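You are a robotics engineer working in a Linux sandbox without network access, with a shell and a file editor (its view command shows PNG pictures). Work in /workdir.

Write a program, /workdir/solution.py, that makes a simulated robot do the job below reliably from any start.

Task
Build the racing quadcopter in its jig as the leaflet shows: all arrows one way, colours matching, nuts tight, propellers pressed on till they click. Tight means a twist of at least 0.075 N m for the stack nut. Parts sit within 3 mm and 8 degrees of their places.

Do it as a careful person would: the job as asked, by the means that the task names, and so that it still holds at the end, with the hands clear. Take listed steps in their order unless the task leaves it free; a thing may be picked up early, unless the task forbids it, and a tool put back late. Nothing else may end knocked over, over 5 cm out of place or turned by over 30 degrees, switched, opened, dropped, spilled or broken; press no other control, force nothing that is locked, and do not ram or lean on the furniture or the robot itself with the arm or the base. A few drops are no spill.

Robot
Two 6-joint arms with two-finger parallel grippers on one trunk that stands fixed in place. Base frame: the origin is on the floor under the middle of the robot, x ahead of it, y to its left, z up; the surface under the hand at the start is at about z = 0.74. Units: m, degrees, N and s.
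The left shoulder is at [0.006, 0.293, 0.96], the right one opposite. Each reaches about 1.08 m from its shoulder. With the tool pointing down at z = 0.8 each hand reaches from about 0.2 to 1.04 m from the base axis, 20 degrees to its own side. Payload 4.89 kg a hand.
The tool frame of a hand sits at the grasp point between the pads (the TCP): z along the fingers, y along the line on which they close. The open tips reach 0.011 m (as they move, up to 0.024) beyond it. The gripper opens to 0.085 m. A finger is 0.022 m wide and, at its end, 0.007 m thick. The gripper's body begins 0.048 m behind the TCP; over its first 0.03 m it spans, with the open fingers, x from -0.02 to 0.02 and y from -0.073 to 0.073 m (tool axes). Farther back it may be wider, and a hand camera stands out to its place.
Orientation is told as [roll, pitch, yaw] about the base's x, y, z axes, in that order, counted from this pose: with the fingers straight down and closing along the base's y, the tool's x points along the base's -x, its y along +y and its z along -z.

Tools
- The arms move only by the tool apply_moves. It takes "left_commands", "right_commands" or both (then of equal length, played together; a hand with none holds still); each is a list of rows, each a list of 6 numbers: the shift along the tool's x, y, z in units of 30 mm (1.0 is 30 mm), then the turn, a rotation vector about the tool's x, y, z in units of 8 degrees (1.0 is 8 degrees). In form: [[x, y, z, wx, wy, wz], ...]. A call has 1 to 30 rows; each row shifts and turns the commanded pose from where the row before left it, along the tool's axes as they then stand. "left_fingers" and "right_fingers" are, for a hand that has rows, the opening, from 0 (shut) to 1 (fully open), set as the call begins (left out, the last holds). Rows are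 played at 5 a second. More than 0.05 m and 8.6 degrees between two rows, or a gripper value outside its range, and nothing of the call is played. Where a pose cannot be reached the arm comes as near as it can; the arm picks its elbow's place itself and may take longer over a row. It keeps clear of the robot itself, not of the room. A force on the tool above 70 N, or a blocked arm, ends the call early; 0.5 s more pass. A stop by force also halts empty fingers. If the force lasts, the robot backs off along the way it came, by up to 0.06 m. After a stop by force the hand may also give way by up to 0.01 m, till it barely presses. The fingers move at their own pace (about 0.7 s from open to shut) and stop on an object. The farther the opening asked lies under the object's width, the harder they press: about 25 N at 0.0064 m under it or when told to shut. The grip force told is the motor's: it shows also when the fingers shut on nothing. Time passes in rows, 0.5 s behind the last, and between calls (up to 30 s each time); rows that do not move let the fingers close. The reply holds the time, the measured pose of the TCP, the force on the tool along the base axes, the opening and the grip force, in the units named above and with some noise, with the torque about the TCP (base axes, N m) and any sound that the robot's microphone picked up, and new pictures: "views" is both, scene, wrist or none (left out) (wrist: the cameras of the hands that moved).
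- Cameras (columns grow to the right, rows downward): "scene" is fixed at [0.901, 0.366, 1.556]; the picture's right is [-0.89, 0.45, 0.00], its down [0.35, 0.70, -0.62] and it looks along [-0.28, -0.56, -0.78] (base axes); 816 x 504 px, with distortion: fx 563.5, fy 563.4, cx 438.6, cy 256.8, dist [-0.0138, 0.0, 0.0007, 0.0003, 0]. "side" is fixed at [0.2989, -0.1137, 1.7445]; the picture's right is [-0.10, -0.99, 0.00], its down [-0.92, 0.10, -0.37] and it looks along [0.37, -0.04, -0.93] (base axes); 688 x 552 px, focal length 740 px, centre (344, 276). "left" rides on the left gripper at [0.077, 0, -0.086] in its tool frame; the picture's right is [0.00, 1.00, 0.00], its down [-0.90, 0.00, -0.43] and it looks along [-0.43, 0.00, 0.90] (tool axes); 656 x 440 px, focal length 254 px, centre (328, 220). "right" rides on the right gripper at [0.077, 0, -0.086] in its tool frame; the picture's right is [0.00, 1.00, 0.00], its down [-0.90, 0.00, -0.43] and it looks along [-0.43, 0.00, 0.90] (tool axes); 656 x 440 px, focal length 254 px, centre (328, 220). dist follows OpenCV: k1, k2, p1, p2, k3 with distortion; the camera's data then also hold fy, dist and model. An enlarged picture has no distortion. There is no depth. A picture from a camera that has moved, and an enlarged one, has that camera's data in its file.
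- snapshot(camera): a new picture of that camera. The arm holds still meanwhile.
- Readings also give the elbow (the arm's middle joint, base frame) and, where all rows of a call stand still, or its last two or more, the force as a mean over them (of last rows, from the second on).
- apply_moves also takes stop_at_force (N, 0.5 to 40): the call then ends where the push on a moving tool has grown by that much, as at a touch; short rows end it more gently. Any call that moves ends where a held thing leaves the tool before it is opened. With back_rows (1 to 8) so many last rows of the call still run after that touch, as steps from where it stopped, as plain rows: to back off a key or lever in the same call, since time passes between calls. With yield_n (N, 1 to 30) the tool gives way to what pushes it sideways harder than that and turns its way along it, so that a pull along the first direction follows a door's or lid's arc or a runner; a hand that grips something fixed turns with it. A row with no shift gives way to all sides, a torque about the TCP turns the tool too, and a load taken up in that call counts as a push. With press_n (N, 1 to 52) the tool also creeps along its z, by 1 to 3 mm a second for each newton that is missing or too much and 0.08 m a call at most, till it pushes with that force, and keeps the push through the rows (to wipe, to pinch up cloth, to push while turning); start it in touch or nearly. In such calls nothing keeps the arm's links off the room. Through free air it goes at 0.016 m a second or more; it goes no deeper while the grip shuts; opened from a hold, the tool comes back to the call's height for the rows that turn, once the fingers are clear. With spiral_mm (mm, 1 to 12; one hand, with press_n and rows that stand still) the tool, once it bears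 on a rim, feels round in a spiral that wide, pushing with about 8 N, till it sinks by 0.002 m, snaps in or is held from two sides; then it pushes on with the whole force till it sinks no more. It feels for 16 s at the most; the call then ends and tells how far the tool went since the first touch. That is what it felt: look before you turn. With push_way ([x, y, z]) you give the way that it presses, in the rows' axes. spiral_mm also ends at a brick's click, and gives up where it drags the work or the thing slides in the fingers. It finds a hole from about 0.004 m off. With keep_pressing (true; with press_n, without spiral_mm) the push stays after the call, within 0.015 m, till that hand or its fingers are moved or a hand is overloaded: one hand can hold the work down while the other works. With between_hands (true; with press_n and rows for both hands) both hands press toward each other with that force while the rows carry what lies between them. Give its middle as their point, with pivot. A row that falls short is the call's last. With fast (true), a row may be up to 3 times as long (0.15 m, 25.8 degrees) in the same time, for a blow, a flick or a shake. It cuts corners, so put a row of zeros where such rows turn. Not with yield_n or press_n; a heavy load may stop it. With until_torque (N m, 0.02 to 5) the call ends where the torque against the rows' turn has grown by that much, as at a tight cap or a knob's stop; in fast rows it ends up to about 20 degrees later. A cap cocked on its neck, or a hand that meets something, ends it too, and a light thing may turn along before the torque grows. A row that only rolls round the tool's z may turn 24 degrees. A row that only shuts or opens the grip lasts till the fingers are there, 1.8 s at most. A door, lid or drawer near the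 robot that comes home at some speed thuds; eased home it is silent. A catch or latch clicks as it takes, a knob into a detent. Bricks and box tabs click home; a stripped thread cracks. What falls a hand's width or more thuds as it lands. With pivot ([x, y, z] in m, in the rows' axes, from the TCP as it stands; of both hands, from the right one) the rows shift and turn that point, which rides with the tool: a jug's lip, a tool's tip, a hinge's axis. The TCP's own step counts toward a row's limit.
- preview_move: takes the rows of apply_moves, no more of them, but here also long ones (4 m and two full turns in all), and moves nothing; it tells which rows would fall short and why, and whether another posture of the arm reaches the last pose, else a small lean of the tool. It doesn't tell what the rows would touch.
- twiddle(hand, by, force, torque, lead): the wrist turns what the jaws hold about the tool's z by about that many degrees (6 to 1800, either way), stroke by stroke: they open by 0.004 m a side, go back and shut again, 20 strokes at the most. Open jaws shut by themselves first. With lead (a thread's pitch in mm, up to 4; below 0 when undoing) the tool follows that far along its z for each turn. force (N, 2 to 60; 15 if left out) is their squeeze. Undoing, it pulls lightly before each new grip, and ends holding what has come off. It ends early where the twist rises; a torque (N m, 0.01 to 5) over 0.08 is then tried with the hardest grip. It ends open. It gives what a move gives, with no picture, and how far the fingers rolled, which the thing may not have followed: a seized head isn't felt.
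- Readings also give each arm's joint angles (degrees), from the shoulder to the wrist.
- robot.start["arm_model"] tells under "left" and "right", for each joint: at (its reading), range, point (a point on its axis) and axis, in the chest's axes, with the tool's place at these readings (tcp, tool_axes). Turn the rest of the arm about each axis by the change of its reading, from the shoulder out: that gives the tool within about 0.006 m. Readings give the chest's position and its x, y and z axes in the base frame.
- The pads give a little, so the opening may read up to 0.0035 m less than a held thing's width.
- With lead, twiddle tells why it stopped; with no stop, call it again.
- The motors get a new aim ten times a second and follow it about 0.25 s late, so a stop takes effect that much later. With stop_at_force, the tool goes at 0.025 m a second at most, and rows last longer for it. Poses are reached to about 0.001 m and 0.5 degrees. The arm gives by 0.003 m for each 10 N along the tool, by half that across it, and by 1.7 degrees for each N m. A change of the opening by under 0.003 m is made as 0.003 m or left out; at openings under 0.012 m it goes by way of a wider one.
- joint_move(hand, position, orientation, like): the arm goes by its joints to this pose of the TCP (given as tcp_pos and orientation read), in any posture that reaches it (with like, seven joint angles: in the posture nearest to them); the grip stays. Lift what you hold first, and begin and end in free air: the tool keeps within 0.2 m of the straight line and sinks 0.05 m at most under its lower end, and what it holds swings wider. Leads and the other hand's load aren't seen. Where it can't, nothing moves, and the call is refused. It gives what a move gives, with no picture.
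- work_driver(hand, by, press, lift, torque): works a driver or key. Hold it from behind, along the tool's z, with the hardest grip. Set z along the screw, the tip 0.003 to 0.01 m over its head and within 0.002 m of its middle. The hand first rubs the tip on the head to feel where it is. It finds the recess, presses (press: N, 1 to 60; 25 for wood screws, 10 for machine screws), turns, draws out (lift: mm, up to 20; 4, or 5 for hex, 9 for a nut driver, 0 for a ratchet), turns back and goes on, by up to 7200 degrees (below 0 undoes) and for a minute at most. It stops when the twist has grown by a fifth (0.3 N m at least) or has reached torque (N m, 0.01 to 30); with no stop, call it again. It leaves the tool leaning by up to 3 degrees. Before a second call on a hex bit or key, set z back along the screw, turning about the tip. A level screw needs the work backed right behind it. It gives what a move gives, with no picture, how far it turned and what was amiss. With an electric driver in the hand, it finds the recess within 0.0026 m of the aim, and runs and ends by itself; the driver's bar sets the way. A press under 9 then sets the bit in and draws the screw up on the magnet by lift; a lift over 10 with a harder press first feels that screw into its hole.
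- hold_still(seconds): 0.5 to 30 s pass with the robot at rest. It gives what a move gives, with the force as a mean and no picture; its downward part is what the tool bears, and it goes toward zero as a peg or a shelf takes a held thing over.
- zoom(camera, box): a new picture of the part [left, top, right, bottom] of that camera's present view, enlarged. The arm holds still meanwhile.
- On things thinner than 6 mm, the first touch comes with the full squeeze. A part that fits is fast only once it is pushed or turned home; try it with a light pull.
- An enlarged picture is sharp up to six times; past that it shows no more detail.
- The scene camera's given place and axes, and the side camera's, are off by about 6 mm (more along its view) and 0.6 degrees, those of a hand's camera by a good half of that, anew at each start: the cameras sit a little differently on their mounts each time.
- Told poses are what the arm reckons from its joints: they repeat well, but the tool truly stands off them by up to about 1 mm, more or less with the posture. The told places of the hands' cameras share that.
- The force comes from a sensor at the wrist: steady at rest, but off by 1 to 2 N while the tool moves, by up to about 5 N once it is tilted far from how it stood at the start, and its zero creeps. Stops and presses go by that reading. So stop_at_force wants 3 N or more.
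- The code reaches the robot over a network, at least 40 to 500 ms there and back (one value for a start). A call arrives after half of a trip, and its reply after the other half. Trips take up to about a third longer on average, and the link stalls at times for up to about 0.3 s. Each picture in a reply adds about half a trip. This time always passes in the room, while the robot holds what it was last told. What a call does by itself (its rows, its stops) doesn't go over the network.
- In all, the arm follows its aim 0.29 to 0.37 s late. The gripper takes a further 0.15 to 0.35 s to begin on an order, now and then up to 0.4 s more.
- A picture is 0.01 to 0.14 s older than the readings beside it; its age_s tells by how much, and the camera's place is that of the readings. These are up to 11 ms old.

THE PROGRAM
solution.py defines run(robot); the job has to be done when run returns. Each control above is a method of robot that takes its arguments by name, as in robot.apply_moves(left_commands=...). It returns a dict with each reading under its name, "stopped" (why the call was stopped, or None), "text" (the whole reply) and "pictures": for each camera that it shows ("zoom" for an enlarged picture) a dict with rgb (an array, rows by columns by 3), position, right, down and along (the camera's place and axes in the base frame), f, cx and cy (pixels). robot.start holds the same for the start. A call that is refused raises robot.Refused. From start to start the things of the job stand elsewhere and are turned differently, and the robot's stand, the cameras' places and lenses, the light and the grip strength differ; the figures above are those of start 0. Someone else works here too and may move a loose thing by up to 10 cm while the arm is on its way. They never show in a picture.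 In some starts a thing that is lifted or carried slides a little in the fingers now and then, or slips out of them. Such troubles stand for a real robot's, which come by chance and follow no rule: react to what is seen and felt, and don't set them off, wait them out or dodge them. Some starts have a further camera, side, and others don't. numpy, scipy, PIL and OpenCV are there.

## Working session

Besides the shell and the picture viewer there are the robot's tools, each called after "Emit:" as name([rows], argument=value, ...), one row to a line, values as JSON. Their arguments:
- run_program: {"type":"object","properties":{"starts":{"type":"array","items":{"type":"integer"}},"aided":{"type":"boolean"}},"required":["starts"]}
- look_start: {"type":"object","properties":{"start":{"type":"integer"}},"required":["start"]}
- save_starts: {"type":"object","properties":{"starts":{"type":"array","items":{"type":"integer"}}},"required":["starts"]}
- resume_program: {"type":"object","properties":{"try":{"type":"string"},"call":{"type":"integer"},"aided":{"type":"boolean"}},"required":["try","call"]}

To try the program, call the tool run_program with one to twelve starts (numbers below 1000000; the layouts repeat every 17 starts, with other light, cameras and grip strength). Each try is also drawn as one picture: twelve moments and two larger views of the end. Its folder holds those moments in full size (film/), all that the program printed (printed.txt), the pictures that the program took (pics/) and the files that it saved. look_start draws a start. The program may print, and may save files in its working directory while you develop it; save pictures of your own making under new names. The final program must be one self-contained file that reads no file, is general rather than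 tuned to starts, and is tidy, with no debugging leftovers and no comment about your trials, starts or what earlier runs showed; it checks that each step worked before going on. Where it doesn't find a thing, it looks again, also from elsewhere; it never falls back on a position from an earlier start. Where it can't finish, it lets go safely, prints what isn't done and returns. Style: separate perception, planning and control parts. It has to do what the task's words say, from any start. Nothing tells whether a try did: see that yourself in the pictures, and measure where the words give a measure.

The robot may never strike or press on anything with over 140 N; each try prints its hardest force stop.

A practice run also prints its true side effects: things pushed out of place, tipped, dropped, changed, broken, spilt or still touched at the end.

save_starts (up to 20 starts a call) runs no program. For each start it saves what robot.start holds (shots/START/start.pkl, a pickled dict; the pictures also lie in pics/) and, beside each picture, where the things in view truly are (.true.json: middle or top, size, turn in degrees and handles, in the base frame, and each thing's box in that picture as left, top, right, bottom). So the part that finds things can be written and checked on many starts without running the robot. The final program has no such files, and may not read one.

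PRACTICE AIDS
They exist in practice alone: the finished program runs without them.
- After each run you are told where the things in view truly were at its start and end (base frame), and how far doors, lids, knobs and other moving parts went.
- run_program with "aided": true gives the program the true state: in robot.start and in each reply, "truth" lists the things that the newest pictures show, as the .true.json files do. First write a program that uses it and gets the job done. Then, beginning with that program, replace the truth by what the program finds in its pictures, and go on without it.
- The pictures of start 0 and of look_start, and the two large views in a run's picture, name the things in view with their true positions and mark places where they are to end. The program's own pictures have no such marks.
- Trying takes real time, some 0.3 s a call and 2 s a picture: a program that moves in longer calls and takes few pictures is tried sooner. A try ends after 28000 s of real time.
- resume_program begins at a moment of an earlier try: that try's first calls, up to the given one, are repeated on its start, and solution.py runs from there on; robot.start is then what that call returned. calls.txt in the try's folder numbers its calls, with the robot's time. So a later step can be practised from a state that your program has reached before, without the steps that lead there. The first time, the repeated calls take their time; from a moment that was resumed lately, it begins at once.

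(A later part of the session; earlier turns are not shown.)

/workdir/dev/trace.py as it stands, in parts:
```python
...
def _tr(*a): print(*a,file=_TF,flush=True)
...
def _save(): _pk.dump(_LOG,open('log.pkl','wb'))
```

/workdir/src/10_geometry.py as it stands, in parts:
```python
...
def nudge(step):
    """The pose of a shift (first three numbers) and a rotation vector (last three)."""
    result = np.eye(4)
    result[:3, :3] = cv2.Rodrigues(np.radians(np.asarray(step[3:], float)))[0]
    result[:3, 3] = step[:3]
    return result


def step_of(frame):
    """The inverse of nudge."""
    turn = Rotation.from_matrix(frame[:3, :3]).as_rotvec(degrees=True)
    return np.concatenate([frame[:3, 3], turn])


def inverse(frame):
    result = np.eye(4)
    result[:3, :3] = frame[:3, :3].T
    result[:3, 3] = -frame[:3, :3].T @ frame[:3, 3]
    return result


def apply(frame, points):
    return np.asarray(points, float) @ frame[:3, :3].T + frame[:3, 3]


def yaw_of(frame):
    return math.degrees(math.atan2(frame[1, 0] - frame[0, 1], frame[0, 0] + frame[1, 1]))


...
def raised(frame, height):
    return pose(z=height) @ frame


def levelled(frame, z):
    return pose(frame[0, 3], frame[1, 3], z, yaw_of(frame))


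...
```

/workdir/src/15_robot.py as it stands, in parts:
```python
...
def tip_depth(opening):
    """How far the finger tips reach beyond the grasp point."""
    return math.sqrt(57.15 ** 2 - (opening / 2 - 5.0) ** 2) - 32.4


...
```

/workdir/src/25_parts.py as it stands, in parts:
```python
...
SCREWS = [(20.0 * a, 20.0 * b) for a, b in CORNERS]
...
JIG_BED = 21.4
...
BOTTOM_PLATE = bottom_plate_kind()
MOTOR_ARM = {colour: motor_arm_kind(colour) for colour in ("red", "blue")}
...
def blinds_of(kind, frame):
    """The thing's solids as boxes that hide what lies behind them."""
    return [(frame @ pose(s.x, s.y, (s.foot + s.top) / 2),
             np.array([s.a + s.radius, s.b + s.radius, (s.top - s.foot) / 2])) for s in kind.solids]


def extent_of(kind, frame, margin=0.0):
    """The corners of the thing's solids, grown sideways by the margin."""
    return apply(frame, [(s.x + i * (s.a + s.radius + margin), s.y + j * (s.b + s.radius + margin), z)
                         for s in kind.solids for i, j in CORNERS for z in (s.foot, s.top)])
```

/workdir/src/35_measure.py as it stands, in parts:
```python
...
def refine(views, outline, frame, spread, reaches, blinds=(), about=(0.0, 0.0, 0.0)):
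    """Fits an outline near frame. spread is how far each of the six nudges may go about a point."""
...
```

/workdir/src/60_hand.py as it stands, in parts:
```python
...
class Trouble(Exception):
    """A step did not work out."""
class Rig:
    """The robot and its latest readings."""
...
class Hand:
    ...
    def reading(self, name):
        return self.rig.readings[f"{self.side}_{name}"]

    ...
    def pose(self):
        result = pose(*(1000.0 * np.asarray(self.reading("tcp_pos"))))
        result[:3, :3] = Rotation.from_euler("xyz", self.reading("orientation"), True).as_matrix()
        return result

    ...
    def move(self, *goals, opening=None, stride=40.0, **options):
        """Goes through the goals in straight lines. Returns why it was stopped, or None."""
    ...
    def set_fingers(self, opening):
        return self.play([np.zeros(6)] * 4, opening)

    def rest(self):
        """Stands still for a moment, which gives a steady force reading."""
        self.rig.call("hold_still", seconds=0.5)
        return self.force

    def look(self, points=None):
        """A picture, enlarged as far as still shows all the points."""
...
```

```bash
cd /workdir; cat dev/build.py dev/trace.py dev/e2.py dev/dv.py; ls runs; ls runs/006_start0
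```

```text
import glob,sys,os
os.chdir('/workdir')
extra=sys.argv[1:]
files=sorted(glob.glob('src/*.py'))
s='\n\n'.join(open(f).read() for f in files+extra)
open('solution.py','w').write(s)
compile(s,'solution.py','exec')
print('built',len(s.splitlines()),'lines')
import pickle as _pk, time as _tm, os as _os
_TF=open('trace.txt','w')
def _tr(*a): print(*a,file=_TF,flush=True)
_LOG=[]; _call=Rig.call; _N=[0]
def _traced(self,name,**a):
    r=_call(self,name,**a); _N[0]+=1
    h='left' if ('left_commands' in a or a.get('camera')=='left' or a.get('hand')=='left') else 'right'
    if name in('zoom','snapshot'):
        p=list(r['pictures'].values())[0]
        _LOG.append(dict(n=_N[0],side=h,pic={k:v for k,v in p.items() if k!='rgb'},png=cv2.imencode('.png',p['rgb'])[1],width=getattr(self,h).width,correction=getattr(self,h).correction.copy(),read={k:v for k,v in self.readings.items() if k not in('pictures','arm_model','text')}))
        _tr(f'  #{_N[0]} pic{len(_LOG)-1} {h} f={p["f"]}')
    else:
        H=getattr(self,h); P=H.pose
        std=('time','left_','right_','chest','left joints','right joints')
        extra=[l for l in r['text'].splitlines() if not l.startswith(std)]
        o={k:v for k,v in a.items() if not k.endswith('commands')}
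        _tr(f'  #{_N[0]} t={r.get("time")} {name[:5]} {h[0]} {len(a.get(h+"_commands",[]))} {({k:(round(v,3) if isinstance(v,float) else v) for k,v in o.items()}) or ""} p={np.round(P[:3,3],1).tolist()} o={H.reading("orientation")} F={H.reading("contact_force")} w={H.width:.1f} g={H.reading("grasp_force")}',*([x[:110] for x in extra]))
    return r
Rig.call=_traced
def _save(): _pk.dump(_LOG,open('log.pkl','wb'))
def f6(F): return np.round([*F[:3,3],yaw_of(F),*step_of(F@pose(yaw=-yaw_of(F)))[3:5]],2).tolist()
def grasp_of(kind,turn=0): g=kind.grip; return pose(g.x,0,g.heights[0]+tip_depth(g.width),turn)
def up(h,z=870):
    if h.aim[2,3]<z: h.move(raised(h.aim,z-h.aim[2,3]))
def pick(h,kind,F,turn=0):
    g=kind.grip
    up(h); h.move(raised(F@grasp_of(kind,turn),100),raised(F@grasp_of(kind,turn),55),opening=g.width+g.gaps[0])
    v=h.look(extent_of(kind,F,8))
    fit=refine([v],kind.outline,F,[4,4,0.3,0,0,4 if kind.symmetry else 0],(4,3,2,1.2,.8,.5)); F=fit.frame
    _tr('PICK',kind.name,f6(F),fit.share)
    G=F@grasp_of(kind,turn)
    h.aim=h.pose
    h.move(raised(G,15)); h.move(G,stop_at_force=6,stride=5)
    h.set_fingers(0)
    held=inverse(h.pose)@F
    up(h); return held
def hover(h,kind,held,seat,lift,target):
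    h.move(raised(seat@inverse(held),880-(seat@inverse(held))[2,3]),raised(seat,lift)@inverse(held))
    v=h.look(np.vstack([extent_of(kind,h.pose@held,5),target]))
    g=kind.grip
    fit=refine([v],kind.outline,v.hand@held,[2,1,1,1,2,1 if kind.symmetry else 0] if kind.symmetry else [2,2,.3,0,0,0],(2,1.2,.8,.5,.4),about=(g.x,0,4))
    new=inverse(v.hand)@fit.frame
    _tr('HELD',kind.name,f6(new),'change',f6(inverse(held)@new),fit.share,np.round(fit.deviation,2))
    return v,new
def insert(h,kind,held,seat,lift,force=8):
    G=seat@inverse(held)
    h.aim=h.pose
    h.move(raised(G,lift)); _tr('ERR',f6(inverse(raised(G,lift))@h.pose))
    h.move(raised(G,-2),stop_at_force=force,stride=4); h.rest()
    _tr('DEPTH',kind.name,f6(inverse(G)@h.pose))
def release(h,kind):
    h.set_fingers(kind.grip.width+7); h.move(raised(h.pose,60))
def run(robot):
    rig=Rig(robot); L,R=rig.left,rig.right
    L.move(pose(480,380,1050))
    J=pose(665,-181,740,-102.7); views=[]
    for yaw,lean in ((100,0),(0,-30),(-20,15),(-110,0)):
        R.move(pose(665,-181,770,yaw)@nudge([0,0,0,0,lean,0])@pose(-10,0,140)); views.append(R.look(extent_of(JIG,J,-10)))
    R.correction,J,share=calibrate(views,J,1.5); _tr('CAL',np.round(step_of(R.correction),2),f6(J),share)
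    k=BOTTOM_PLATE; held=pick(R,k,pose(819.4,-82.3,740,-100.7)); B=J@pose(z=JIG_BED)
    v,held=hover(R,k,held,B,14,apply(B,[(-56,-31,0),(-56,31,0)])); insert(R,k,held,B,8); release(R,k)
    v=R.look(extent_of(k,B,5)); fit=refine([v],k.outline,B,[2,2,1,1,1,2],(2,1.2,.8,.5)); _tr('BASE',f6(inverse(B)@fit.frame),fit.share); B=levelled(fit.frame,B[2,3])
    for col,(x,y,yaw),t in (('blue',(613,-24,-8),-45),('red',(456,-94,73),45)):
        k=MOTOR_ARM[col]; held=pick(R,k,pose(x,y,740,yaw)@pose(-63)); S=B@pose(0,0,2.6,t)
        v,held=hover(R,k,held,S,58,apply(B,[(x,y,30) for x,y in SCREWS]))
        fit=refine([v],BOTTOM_PLATE.outline,B,[1,1,.5,0,0,1],(1.2,.8,.5),blinds=blinds_of(k,v.hand@held)); _tr('TARGET',f6(inverse(B)@fit.frame),fit.share,np.round(fit.deviation,2))
        S=fit.frame@pose(0,0,2.6,t)
        insert(R,k,held,S,53); release(R,k)
        v=R.look(extent_of(k,S,5)); fit=refine([v],k.outline,S,[2,2,1,1,1,2],(2,1.2,.8,.5)); _tr('ARM',f6(inverse(S)@fit.frame),fit.share)
    _save()
import math, pickle, sys, time, numpy as np, cv2
from scipy.spatial.transform import Rotation
exec(open('/workdir/src/10_geometry.py').read())
def camT(p):
    T=np.eye(4); R=np.stack([p['right'],p['down'],p['along']],1); u,s,vt=np.linalg.svd(R); T[:3,:3]=u@vt; T[:3,3]=np.array(p['position'])*1000; return T
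def ortho(p,F,hx,hy,res,cal=np.eye(4),grid=10):
    C=inverse(camT(p)@cal)@F
    xs=np.arange(-hx,hx,res); ys=np.arange(hy,-hy,-res)
    X,Y=np.meshgrid(xs,ys)
    d=apply(C,np.stack([X,Y,X*0],-1))
    u=p['cx']-.5+p['f']*d[...,0]/d[...,2]; v=p['cy']-.5+p['f']*d[...,1]/d[...,2]
    im=cv2.remap(p['rgb'],u.astype('f4'),v.astype('f4'),cv2.INTER_LINEAR)
    im=(255*(im/255.)**0.7).astype('u1')
    if grid:
        o=im.copy()
        for x in np.arange(-(hx//grid)*grid,hx,grid):
            i=int(round((x+hx)/res)); o[:,min(i,o.shape[1]-1)]=(255,255,0) if x==0 else (0,255,255)
        for y in np.arange(-(hy//grid)*grid,hy,grid):
            i=int(round((hy-y)/res)); o[min(i,o.shape[0]-1)]=(255,255,0) if y==0 else (0,255,255)
        im=(0.7*im+0.3*o).astype('u1')
    return im
def mont(ims,n,path='/tmp/m.png'):
    ims=list(ims); h=max(i.shape[0] for i in ims); w=max(i.shape[1] for i in ims)
    ims=[np.pad(i,((0,h-i.shape[0]),(0,w-i.shape[1]),(0,0))) for i in ims]
    while len(ims)%n: ims.append(ims[0]*0)
    cv2.imwrite(path,np.vstack([np.hstack(ims[i:i+n]) for i in range(0,len(ims),n)])[:,:,::-1])
from collections import namedtuple
exec(open('/workdir/src/20_outline.py').read())
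exec(open('/workdir/src/30_edges.py').read())
def draw(view,outline,F,gam=0.7,col=(0,255,0),im=None):
    if im is None: im=(255*(view.rgb/255.)**gam).astype('u1')
    e=outline.seen(view,F)
    for u in view.project(apply(F,e.points)):
        i,j=int(round(u[1])),int(round(u[0])); im[i,j]=col; im[i:i+2,j]=col; im[i,j:j+2]=col
    return im
def fitgeo(views,build,P,fixed=(),reaches=(4,3,2,1.5,1,.7,.5,.4,.4),cal=None,sig={}):
    """build(P)->(outline,F). P dict; camera params c0..c5. Point counts must not vary."""
    P=dict(P); keys=[k for k in P if k not in fixed]; P0=dict(P)
    for reach in reaches:
        def cams(Q): return nudge([Q['c%d'%i] for i in range(6)]) if 'c0' in Q else cal
        o,F=build(P); S=[];G=[];Tr=[];V=[]
        alts=[]
        for k in keys:
            Q=dict(P);Q[k]+=1e-4; alts.append((build(Q),cams(Q)))
        for vi,v in enumerate(views):
            v.frame=v.told@cams(P)
            shows=v.shows; v.shows=lambda p:np.ones(len(p),bool)
            def alle(o,F):
                s=o.edges.side; o.edges=o.edges._replace(side=s*0); e=o.seen(v,F); o.edges=o.edges._replace(side=s)
                sd=np.zeros(len(e.points)); sd[:len(s)]=s
                return e._replace(side=sd)
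            e=alle(o,F); al=[alle(*a[0]) for a in alts]; del v.shows
            eye=apply(inverse(F),v.frame[:3,3]); fac=(unit(eye-e.points)*np.cross(e.tangents,[0,0,1.])).sum(1)
            keep=((e.side==0)|(fac*e.side>0.05))&v.shows(apply(F,e.points))
            T=inverse(v.frame)@F
            px,n=image_edges(v,e,T); den=v.f/np.median(apply(T,e.points)[:,2])
            g,st=seek_edges(v,px,n,e.shade,reach*den)
            sl=np.stack([((v.pixels(apply(inverse(v.told@a[1])@a[0][1],ea.points))-px)*n).sum(1) if len(ea.points)==len(px) else px[:,0]*0 for a,ea in zip(alts,al)],1)/1e-4/den
            S.append(sl[keep]);G.append(g[keep]/den);Tr.append(np.clip((st[keep]-.025)/.075,0,1));V.append(np.full(keep.sum(),vi))
        S,G,Tr,V=map(np.concatenate,(S,G,Tr,V)); ch=np.zeros(len(keys))
        sp=np.array([sig.get(k,5.) for k in keys]); x=np.array([P[k]-P0[k] for k in keys])
        for sc in (.6,.4,.25,.2,.2):
            nz=max(sc*reach,.1); w=Tr/(1+((G-S@ch)/nz)**2)**2/nz**2/3
            N=S.T@(S*w[:,None])+np.diag(sp**-2); ch=np.linalg.solve(N,S.T@(w*G)-x/sp**2)
        for k,c in zip(keys,ch): P[k]+=c
    r=G-S@ch; dev=np.sqrt(np.diag(np.linalg.inv(N)))
    print(' '.join(f'{k}={P[k]:.2f}({d:.2f})' for k,d in zip(keys,dev)))
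    print('med|r| per view',np.round([np.median(np.abs(r[(V==i)&(Tr>.3)])) for i in range(len(views))],2))
    for v in views: v.frame=v.told@cams(P)
    return P
def loadlog(run):
    import glob
    L=pickle.load(open(glob.glob(f'/workdir/runs/{run}*/log.pkl')[0],'rb'))
    for l in L: l['pic']['rgb']=cv2.imdecode(l['png'],1)
    return L
def gam(im,g=.6): return (255*(im/255.)**g).astype('u1')
002_start0
003_start0
004_start0
005_start0
006_start0
calls.txt
film
film.png
log.pkl
pics
printed.txt
solution.py
trace.txt
```

View /workdir/start0/pics/000_scene.png

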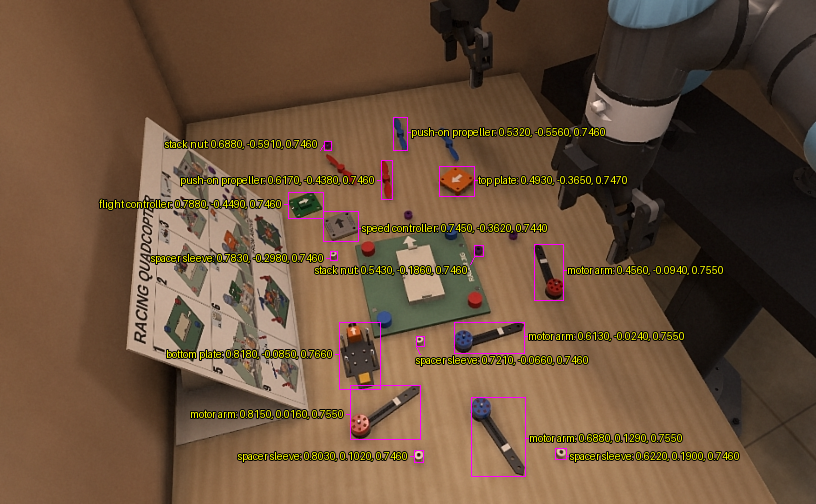

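View /workdir/runs/006_start0/film.png

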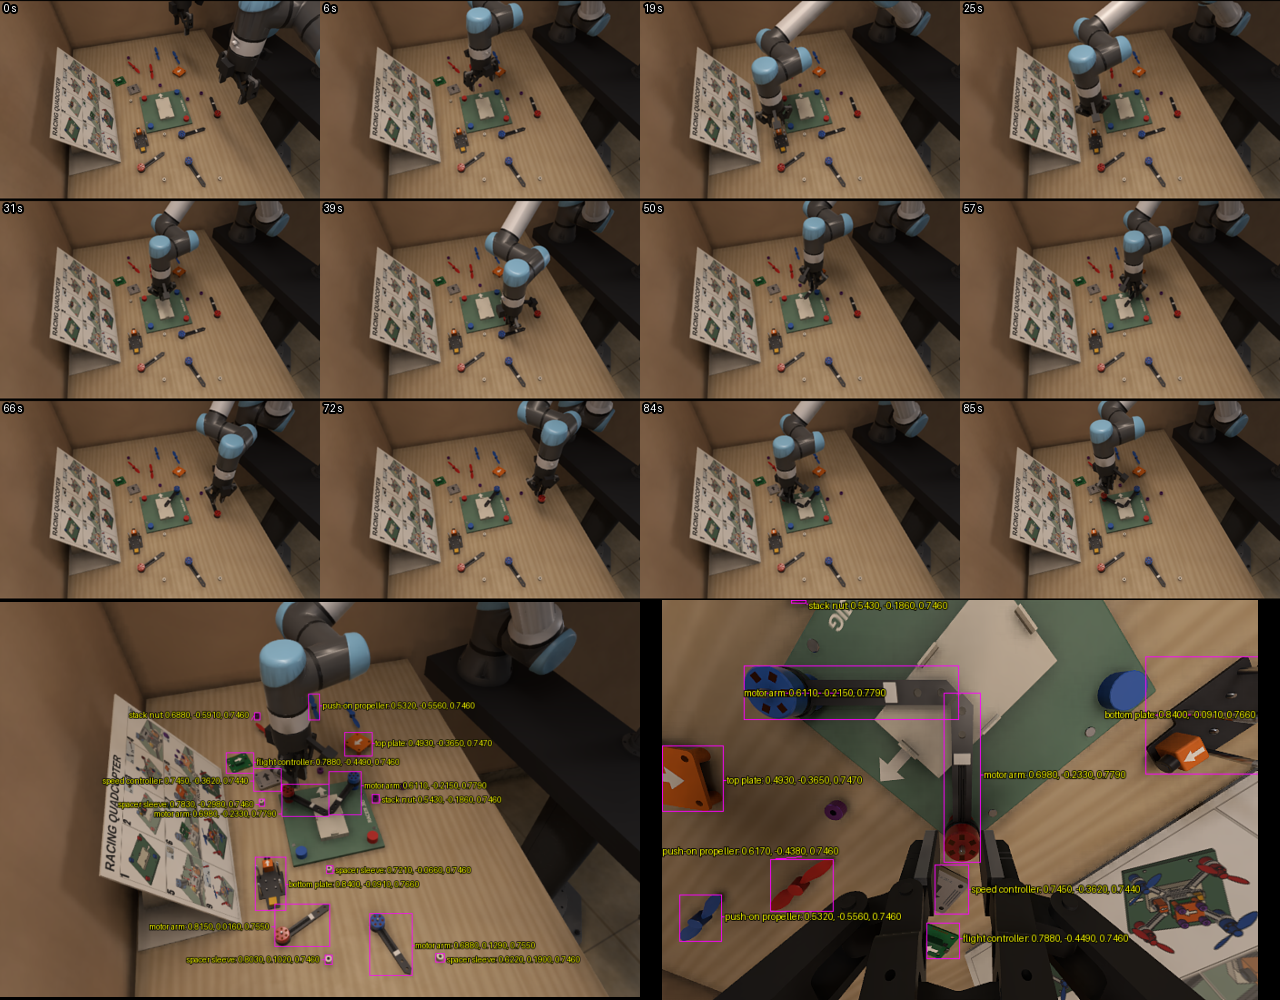

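```bash
cd /workdir; cat runs/006_start0/trace.txt | cut -c1-260
```

```text
  #1 t=2.6 apply l 9  p=[480.0, 379.2, 1050.0] o=[-0.1, -0.1, 0.1] F=[0.1, -0.3, -0.3] w=85.2 g=0.1
  #2 t=6.0 apply r 13  p=[666.2, -191.1, 909.6] o=[0.0, 0.0, 100.1] F=[-0.5, 0.0, 0.4] w=85.2 g=0.0
  #3 pic0 right f=492.9
  #4 t=10.4 apply r 17  p=[585.8, -180.8, 886.3] o=[0.2, -30.2, -0.2] F=[-0.7, -0.5, 0.1] w=85.2 g=0.1
  #5 pic1 right f=623.2
  #6 t=13.1 apply r 9  p=[689.3, -190.5, 908.3] o=[-0.1, 15.0, -19.9] F=[0.9, 0.4, 0.5] w=85.2 g=0.0
  #7 pic2 right f=573.0
  #8 t=16.7 apply r 14  p=[668.3, -172.4, 910.1] o=[0.1, 0.0, -110.0] F=[0.3, 0.7, -0.8] w=85.2 g=0.0
  #9 pic3 right f=581.0
CAL [ 0.46 -1.73  3.28  0.17 -0.03 -0.11] [664.87, -181.39, 740.82, -102.35, 0.0, 0.0] 0.980590717299578
  #10 t=18.9 apply r 6 {'right_fingers': 0.412} p=[812.4, -121.2, 828.6] o=[0.2, -0.1, -101.0] F=[0.1, -0.1, 1.0] w=34.8 g=0.0
  #11 pic4 right f=551.4
PICK bottom plate [818.95, -82.67, 740.89, -100.45, 0.0, 0.0] 0.8629629629629629
  #12 t=20.0 apply r 1  p=[812.1, -120.8, 789.8] o=[-0.1, 0.0, -100.2] F=[-1.4, -0.2, 1.0] w=34.8 g=0.0
  #13 t=21.3 apply r 3 {'stop_at_force': 6} p=[811.6, -120.8, 774.5] o=[-0.1, 0.0, -100.1] F=[0.2, 0.5, 0.7] w=34.8 g=0.0
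  #14 t=23.7 apply r 4 {'right_fingers': 0.0} p=[811.6, -120.9, 774.5] o=[-0.1, 0.1, -100.1] F=[0.0, 0.4, 0.5] w=21.3 g=25.8
  #15 t=25.0 apply r 3  p=[811.3, -120.8, 869.9] o=[-0.1, 0.1, -100.1] F=[-0.6, -0.3, -0.3] w=0.0 g=19.9 stopped in row 3 (right hand): the held thing left the tool; the commanded pose is now the measured one
  #16 t=27.2 apply r 7  p=[656.3, -219.7, 809.4] o=[-0.3, 0.1, -101.9] F=[-0.3, 0.4, 0.9] w=0.0 g=20.2
  #17 pic5 right f=411.1
HELD bottom plate [-39.61, 0.54, -32.42, -0.45, 0.27, 0.9] change [-0.74, -0.06, 1.26, -0.1, 0.16, 1.0] 0.14609053497942387 [0.06 0.11 0.27 0.16 0.19 0.15]
  #18 t=28.2 apply r 1  p=[656.3, -218.9, 803.4] o=[-0.1, -1.0, -101.9] F=[-0.6, -0.5, 0.9] w=0.0 g=20.4
ERR [-0.63, -0.27, 0.15, -0.0, 0.17, -0.1]
  #19 t=29.6 apply r 3 {'stop_at_force': 8} p=[656.2, -219.3, 793.9] o=[0.0, -1.0, -101.9] F=[-0.4, -0.4, 0.9] w=0.0 g=20.4
  #20 t=30.6 hold_ r 0 {'seconds': 0.5} p=[656.2, -219.3, 794.0] o=[0.0, -1.0, -101.9] F=[-0.3, -0.2, 0.6] w=0.0 g=20.4
DEPTH bottom plate [-0.24, -0.28, -1.26, -0.0, 0.27, -0.1]
  #21 t=32.8 apply r 4 {'right_fingers': 0.329} p=[656.2, -219.3, 794.0] o=[0.0, -1.0, -101.9] F=[-0.2, -0.1, 0.9] w=27.9 g=0.2
  #22 t=34.0 apply r 2  p=[655.7, -219.4, 854.2] o=[0.0, -1.0, -101.9] F=[-0.9, 0.4, 1.6] w=27.9 g=0.0
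  #23 pic6 right f=585.3
BASE [-0.53, -0.35, 0.1, 0.05, -0.05, -0.23] 0.06493506493506493
  #24 t=35.0 apply r 1  p=[656.1, -219.1, 870.4] o=[0.0, -1.0, -101.9] F=[0.3, -0.6, 0.5] w=27.9 g=0.1
  #25 t=38.6 apply r 14 {'right_fingers': 0.318} p=[628.5, -25.6, 820.2] o=[-0.1, -0.4, -8.2] F=[-0.3, -0.1, 0.6] w=27.9 g=0.1
  #26 pic7 right f=522.6
PICK blue motor arm [550.66, -15.77, 740.56, -7.53, 0.0, 0.0] 0.9259259259259259
  #27 t=39.6 apply r 1  p=[628.2, -26.6, 781.4] o=[0.1, 0.1, -7.7] F=[0.2, 0.3, 0.8] w=27.9 g=0.1
  #28 t=41.0 apply r 3 {'stop_at_force': 6} p=[628.0, -26.5, 766.8] o=[0.1, 0.1, -7.7] F=[-0.1, 0.8, 0.8] w=27.9 g=0.1
  #29 t=43.0 apply r 4 {'right_fingers': 0.0} p=[628.0, -26.5, 766.7] o=[0.2, 0.1, -7.7] F=[0.1, 0.7, 0.7] w=14.7 g=24.8
  #30 t=44.3 apply r 3  p=[627.8, -26.5, 869.7] o=[0.1, 0.1, -7.7] F=[0.1, 0.7, -0.4] w=14.7 g=24.9
  #31 t=48.9 apply r 19  p=[599.0, -222.9, 848.6] o=[0.2, 0.0, -147.3] F=[0.0, -0.1, 0.9] w=14.7 g=24.6
  #32 pic8 right f=323.1
HELD blue motor arm [-78.23, -0.22, -25.22, 0.3, -0.29, 0.23] change [-0.2, -0.39, 1.06, 0.13, -0.09, 0.33] 0.9365853658536586 [0.11 0.09 0.17 0.48 0.24 0.1 ]
TARGET [0.58, 0.04, -0.02, -0.27, 0.0, 0.0] 0.09565217391304348 [0.25 0.1  0.37 0.   0.   0.45]
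  #33 t=50.0 apply r 1  p=[598.8, -222.8, 843.2] o=[0.1, -0.1, -147.8] F=[-0.3, 0.8, -0.3] w=14.7 g=25.0
ERR [-0.42, 0.02, -0.12, 0.07, -0.19, 0.13]
  #34 t=53.5 apply r 14 {'stop_at_force': 8} p=[598.5, -223.1, 791.1] o=[0.2, -0.3, -147.8] F=[-1.2, 0.5, 7.3] w=14.7 g=24.5
  #35 t=54.6 hold_ r 0 {'seconds': 0.5} p=[598.6, -223.1, 791.1] o=[0.2, -0.3, -147.8] F=[-0.9, 0.6, 7.2] w=14.7 g=25.1
DEPTH blue motor arm [-0.09, 0.18, 0.77, 0.07, -0.09, -0.07]
  #36 t=57.0 apply r 4 {'right_fingers': 0.259} p=[598.6, -223.2, 791.2] o=[0.1, -0.1, -147.8] F=[0.0, 0.3, 1.7] w=21.9 g=0.0
  #37 t=58.2 apply r 2  p=[598.5, -223.5, 852.2] o=[0.2, -0.1, -147.8] F=[0.4, 0.2, 0.1] w=21.9 g=0.0
  #38 pic9 right f=567.1
ARM [-0.06, 0.15, -0.25, 0.15, 0.16, -0.73] 0.9108910891089109
  #39 t=59.2 apply r 1  p=[598.8, -223.3, 870.5] o=[0.1, -0.1, -147.8] F=[-0.2, -0.1, -0.1] w=21.9 g=0.0
  #40 t=66.0 apply r 30 {'right_fingers': 0.318} p=[460.5, -79.7, 820.1] o=[0.1, 0.0, 73.1] F=[-0.6, 0.3, -0.1] w=27.3 g=0.1
  #41 pic10 right f=524.3
PICK red motor arm [437.44, -154.79, 740.51, 72.86, 0.0, 0.0] 0.9752475247524752
  #42 t=67.1 apply r 1  p=[460.3, -80.3, 781.6] o=[0.1, 0.0, 73.1] F=[-0.4, 0.2, 0.0] w=27.3 g=0.2
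  #43 t=68.4 apply r 3 {'stop_at_force': 6} p=[460.2, -80.3, 766.3] o=[0.0, 0.0, 73.1] F=[0.0, 0.9, 1.1] w=27.3 g=0.1
  #44 t=70.4 apply r 4 {'right_fingers': 0.0} p=[460.2, -80.4, 766.3] o=[0.0, 0.0, 72.8] F=[0.3, 0.7, 0.6] w=14.7 g=24.7
  #45 t=71.7 apply r 3  p=[460.2, -80.3, 870.5] o=[0.0, 0.0, 72.8] F=[-0.3, -0.5, 0.4] w=14.7 g=25.0
  #46 t=76.1 apply r 18  p=[707.1, -246.8, 849.2] o=[0.0, -0.4, -57.2] F=[-0.2, -0.1, 0.2] w=14.7 g=24.5
  #47 pic11 right f=319.9
HELD red motor arm [-77.89, -0.1, -24.9, 0.18, 0.24, 0.28] change [-0.1, 0.15, 0.88, 0.12, 0.24, 0.28] 0.8300970873786407 [0.13 0.09 0.18 0.5  0.26 0.11]
TARGET [-0.65, -0.03, -0.27, -0.06, 0.0, 0.0] 0.1168091168091168 [0.15 0.1  0.32 0.   0.   0.4 ]
  #48 t=77.2 apply r 1  p=[706.1, -246.1, 842.6] o=[-0.2, 0.0, -57.7] F=[-0.4, 0.0, 0.0] w=14.7 g=24.9
ERR [0.07, -0.7, -0.23, -0.15, 0.04, 0.28]
  #49 t=80.7 apply r 14 {'stop_at_force': 8} p=[706.1, -245.8, 791.0] o=[-0.2, -0.3, -57.7] F=[-1.1, -0.2, 6.5] w=14.7 g=24.7
  #50 t=81.8 hold_ r 0 {'seconds': 0.5} p=[706.2, -245.8, 791.0] o=[-0.1, -0.3, -57.7] F=[-0.6, -0.1, 6.5] w=14.7 g=24.6
DEPTH red motor arm [-0.13, -0.46, 1.17, -0.16, 0.14, -0.02]
  #51 t=84.0 apply r 4 {'right_fingers': 0.259} p=[706.2, -245.8, 791.0] o=[-0.2, -0.3, -57.7] F=[-0.2, -0.2, 1.4] w=21.9 g=0.0
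  #52 t=85.1 apply r 2  p=[704.9, -246.4, 851.1] o=[-0.4, 0.1, -57.7] F=[-0.9, -0.2, 0.3] w=21.9 g=0.0
  #53 pic12 right f=567.2
ARM [-0.23, -0.28, -0.42, -0.08, -0.04, -0.9] 0.8629441624365483
```

```bash
cd /workdir; cat > dev/e3.py <<'EOF'
def f6(F): return np.round([*F[:3,3],yaw_of(F),*step_of(F@pose(yaw=-yaw_of(F)))[3:5]],2).tolist()
def grasp_of(kind,turn=0): g=kind.grip; return pose(g.x,0,g.heights[0]+tip_depth(g.width),turn)
def up(h,z=870):
    if h.aim[2,3]<z: h.move(raised(h.aim,z-h.aim[2,3]))
def pick(h,kind,F,turn=0):
    g=kind.grip
    for attempt in range(3):
        up(h); h.move(raised(F@grasp_of(kind,turn),100),raised(F@grasp_of(kind,turn),55),opening=g.width+g.gaps[0])
        v=h.look(extent_of(kind,F,14))
        fit=refine([v],kind.outline,F,[8,8,0.01,0,0,8 if kind.symmetry else 0],(8,6,4,3,2,1.2,.8,.5)); F=fit.frame
        _tr('PICK',kind.name,f6(F),fit.share)
        G=F@grasp_of(kind,turn)
        h.aim=h.pose
        h.move(raised(G,15)); h.move(G,stop_at_force=6,stride=5)
        h.set_fingers(0)
        held=inverse(h.pose)@F
        h.move(raised(h.aim,8),stride=2); h.rest()
        if h.width>5: up(h)
        if h.width>5: return held
        _tr('LOST')
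    raise Trouble('lost')
def hover(h,kind,held,seat,lift,target):
    h.move(raised(seat@inverse(held),880-(seat@inverse(held))[2,3]),raised(seat,lift)@inverse(held))
    v=h.look(np.vstack([extent_of(kind,h.pose@held,5),target]))
    g=kind.grip
    fit=refine([v],kind.outline,v.hand@held,[2,1,1,1,2,1 if kind.symmetry else 0] if kind.symmetry else [2,2,.3,0,0,0],(2,1.2,.8,.5,.4),about=(g.x,0,4))
    new=inverse(v.hand)@fit.frame
    _tr('HELD',kind.name,f6(new),'change',f6(inverse(held)@new),fit.share,np.round(fit.deviation,2))
    return v,new
def insert(h,kind,held,seat,lift,force=8):
    G=seat@inverse(held)
    h.aim=h.pose
    h.move(raised(G,lift)); _tr('ERR',f6(inverse(raised(G,lift))@h.pose))
    h.move(raised(G,-2),stop_at_force=force,stride=4); h.rest()
    _tr('DEPTH',kind.name,f6(inverse(G)@h.pose),h.reading('ft_torque'))
def release(h,kind):
    h.set_fingers(kind.grip.width+7); h.move(raised(h.pose,60))
def run(robot):
  try:
    rig=Rig(robot); L,R=rig.left,rig.right
    L.move(pose(480,380,1050))
    J=pose(664.8,-181.4,740,-102.7)
    R.correction=nudge([0.5,-2.67,4.09,0.06,-0.10,0.23])
    k=BOTTOM_PLATE; held=pick(R,k,pose(819.4,-82.3,740,-100.7)); B=J@pose(z=JIG_BED)
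    v,held=hover(R,k,held,B,14,apply(B,[(-56,-31,0),(-56,31,0)])); insert(R,k,held,B,8); release(R,k)
    v=R.look(extent_of(k,B,5)); fit=refine([v],k.outline,B,[2,2,1,1,1,2],(2,1.2,.8,.5)); _tr('BASE',f6(inverse(B)@fit.frame),fit.share); B=levelled(fit.frame,B[2,3])
    for col,(x,y,yaw),t in (('blue',(613,-24,-8),-45),('red',(456,-94,73),45),('blue',(688,129,-86),135),('red',(815,16,11),-135)):
        k=MOTOR_ARM[col]; held=pick(R,k,pose(x,y,740,yaw)@pose(-63)); S=B@pose(0,0,2.6,t)
        v,held=hover(R,k,held,S,58,apply(B,[(x,y,30) for x,y in SCREWS]))
        fit=refine([v],BOTTOM_PLATE.outline,B,[1,1,.5,0,0,1],(1.2,.8,.5),blinds=blinds_of(k,v.hand@held)); _tr('TARGET',f6(inverse(B)@fit.frame),fit.share,np.round(fit.deviation,2))
        S=fit.frame@pose(0,0,2.6,t)
        insert(R,k,held,S,53); release(R,k)
        v=R.look(extent_of(k,S,5)); fit=refine([v],k.outline,S,[2,2,1,1,1,2],(2,1.2,.8,.5)); _tr('ARM',f6(inverse(S)@fit.frame),fit.share)
  except Trouble as t: print(t)
  _save()
EOF
python3 dev/build.py dev/trace.py dev/e3.py
```

```text
built 805 lines
```

Emit:
run_program(starts=[0])

```text
start 0: the program ran to its end; ended at 131 s after 85 calls; force stops 0; side effects: none; picture: runs/007_start0/film.png
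truly, at the start (base frame, m): bottom plate middle [0.818, -0.085, 0.766], turned -101.0 degrees; motor arm middle [0.456, -0.094, 0.755], turned 73.0 degrees; spacer sleeve middle [0.622, 0.19, 0.746], turned -41.0 degrees; motor arm middle [0.688, 0.129, 0.755], turned -86.0 degrees; spacer sleeve middle [0.783, -0.298, 0.746], turned 159.0 degrees; motor arm middle [0.815, 0.016, 0.755], turned 11.0 degrees; spacer sleeve middle [0.721, -0.066, 0.746], turned -89.0 degrees; motor arm middle [0.613, -0.024, 0.755], turned -8.0 degrees; spacer sleeve middle [0.803, 0.102, 0.746], turned -28.0 degrees; speed controller middle [0.745, -0.362, 0.744], turned -91.0 degrees; flight controller middle [0.788, -0.449, 0.746], turned -178.0 degrees; top plate middle [0.493, -0.365, 0.747], turned 21.0 degrees; push-on propeller middle [0.617, -0.438, 0.746], turned 162.0 degrees; stack nut middle [0.688, -0.591, 0.746], turned -9.0 degrees; push-on propeller middle [0.532, -0.556, 0.746], turned 167.0 degrees; stack nut middle [0.543, -0.186, 0.746], turned -10.0 degrees
truly, at the end (base frame, m): bottom plate middle [0.664, -0.184, 0.788], turned -103.0 degrees; motor arm middle [0.673, -0.225, 0.785], turned -17.0 degrees; spacer sleeve middle [0.622, 0.19, 0.746], turned -41.0 degrees; motor arm middle [0.719, -0.147, 0.78], turned 32.0 degrees; spacer sleeve middle [0.783, -0.298, 0.746], turned 159.0 degrees; motor arm middle [0.632, -0.128, 0.78], turned 122.0 degrees; spacer sleeve middle [0.721, -0.066, 0.746], turned -89.0 degrees; motor arm middle [0.612, -0.215, 0.78], turned -147.0 degrees; spacer sleeve middle [0.803, 0.102, 0.746], turned -28.0 degrees; speed controller middle [0.745, -0.362, 0.744], turned -91.0 degrees; flight controller middle [0.788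, -0.449, 0.746], turned -178.0 degrees; top plate middle [0.493, -0.365, 0.747], turned 21.0 degrees; push-on propeller middle [0.617, -0.438, 0.746], turned 162.0 degrees; stack nut middle [0.688, -0.591, 0.746], turned -9.0 degrees; push-on propeller middle [0.532, -0.556, 0.746], turned 167.0 degrees; stack nut middle [0.543, -0.186, 0.746], turned -10.0 degrees
```

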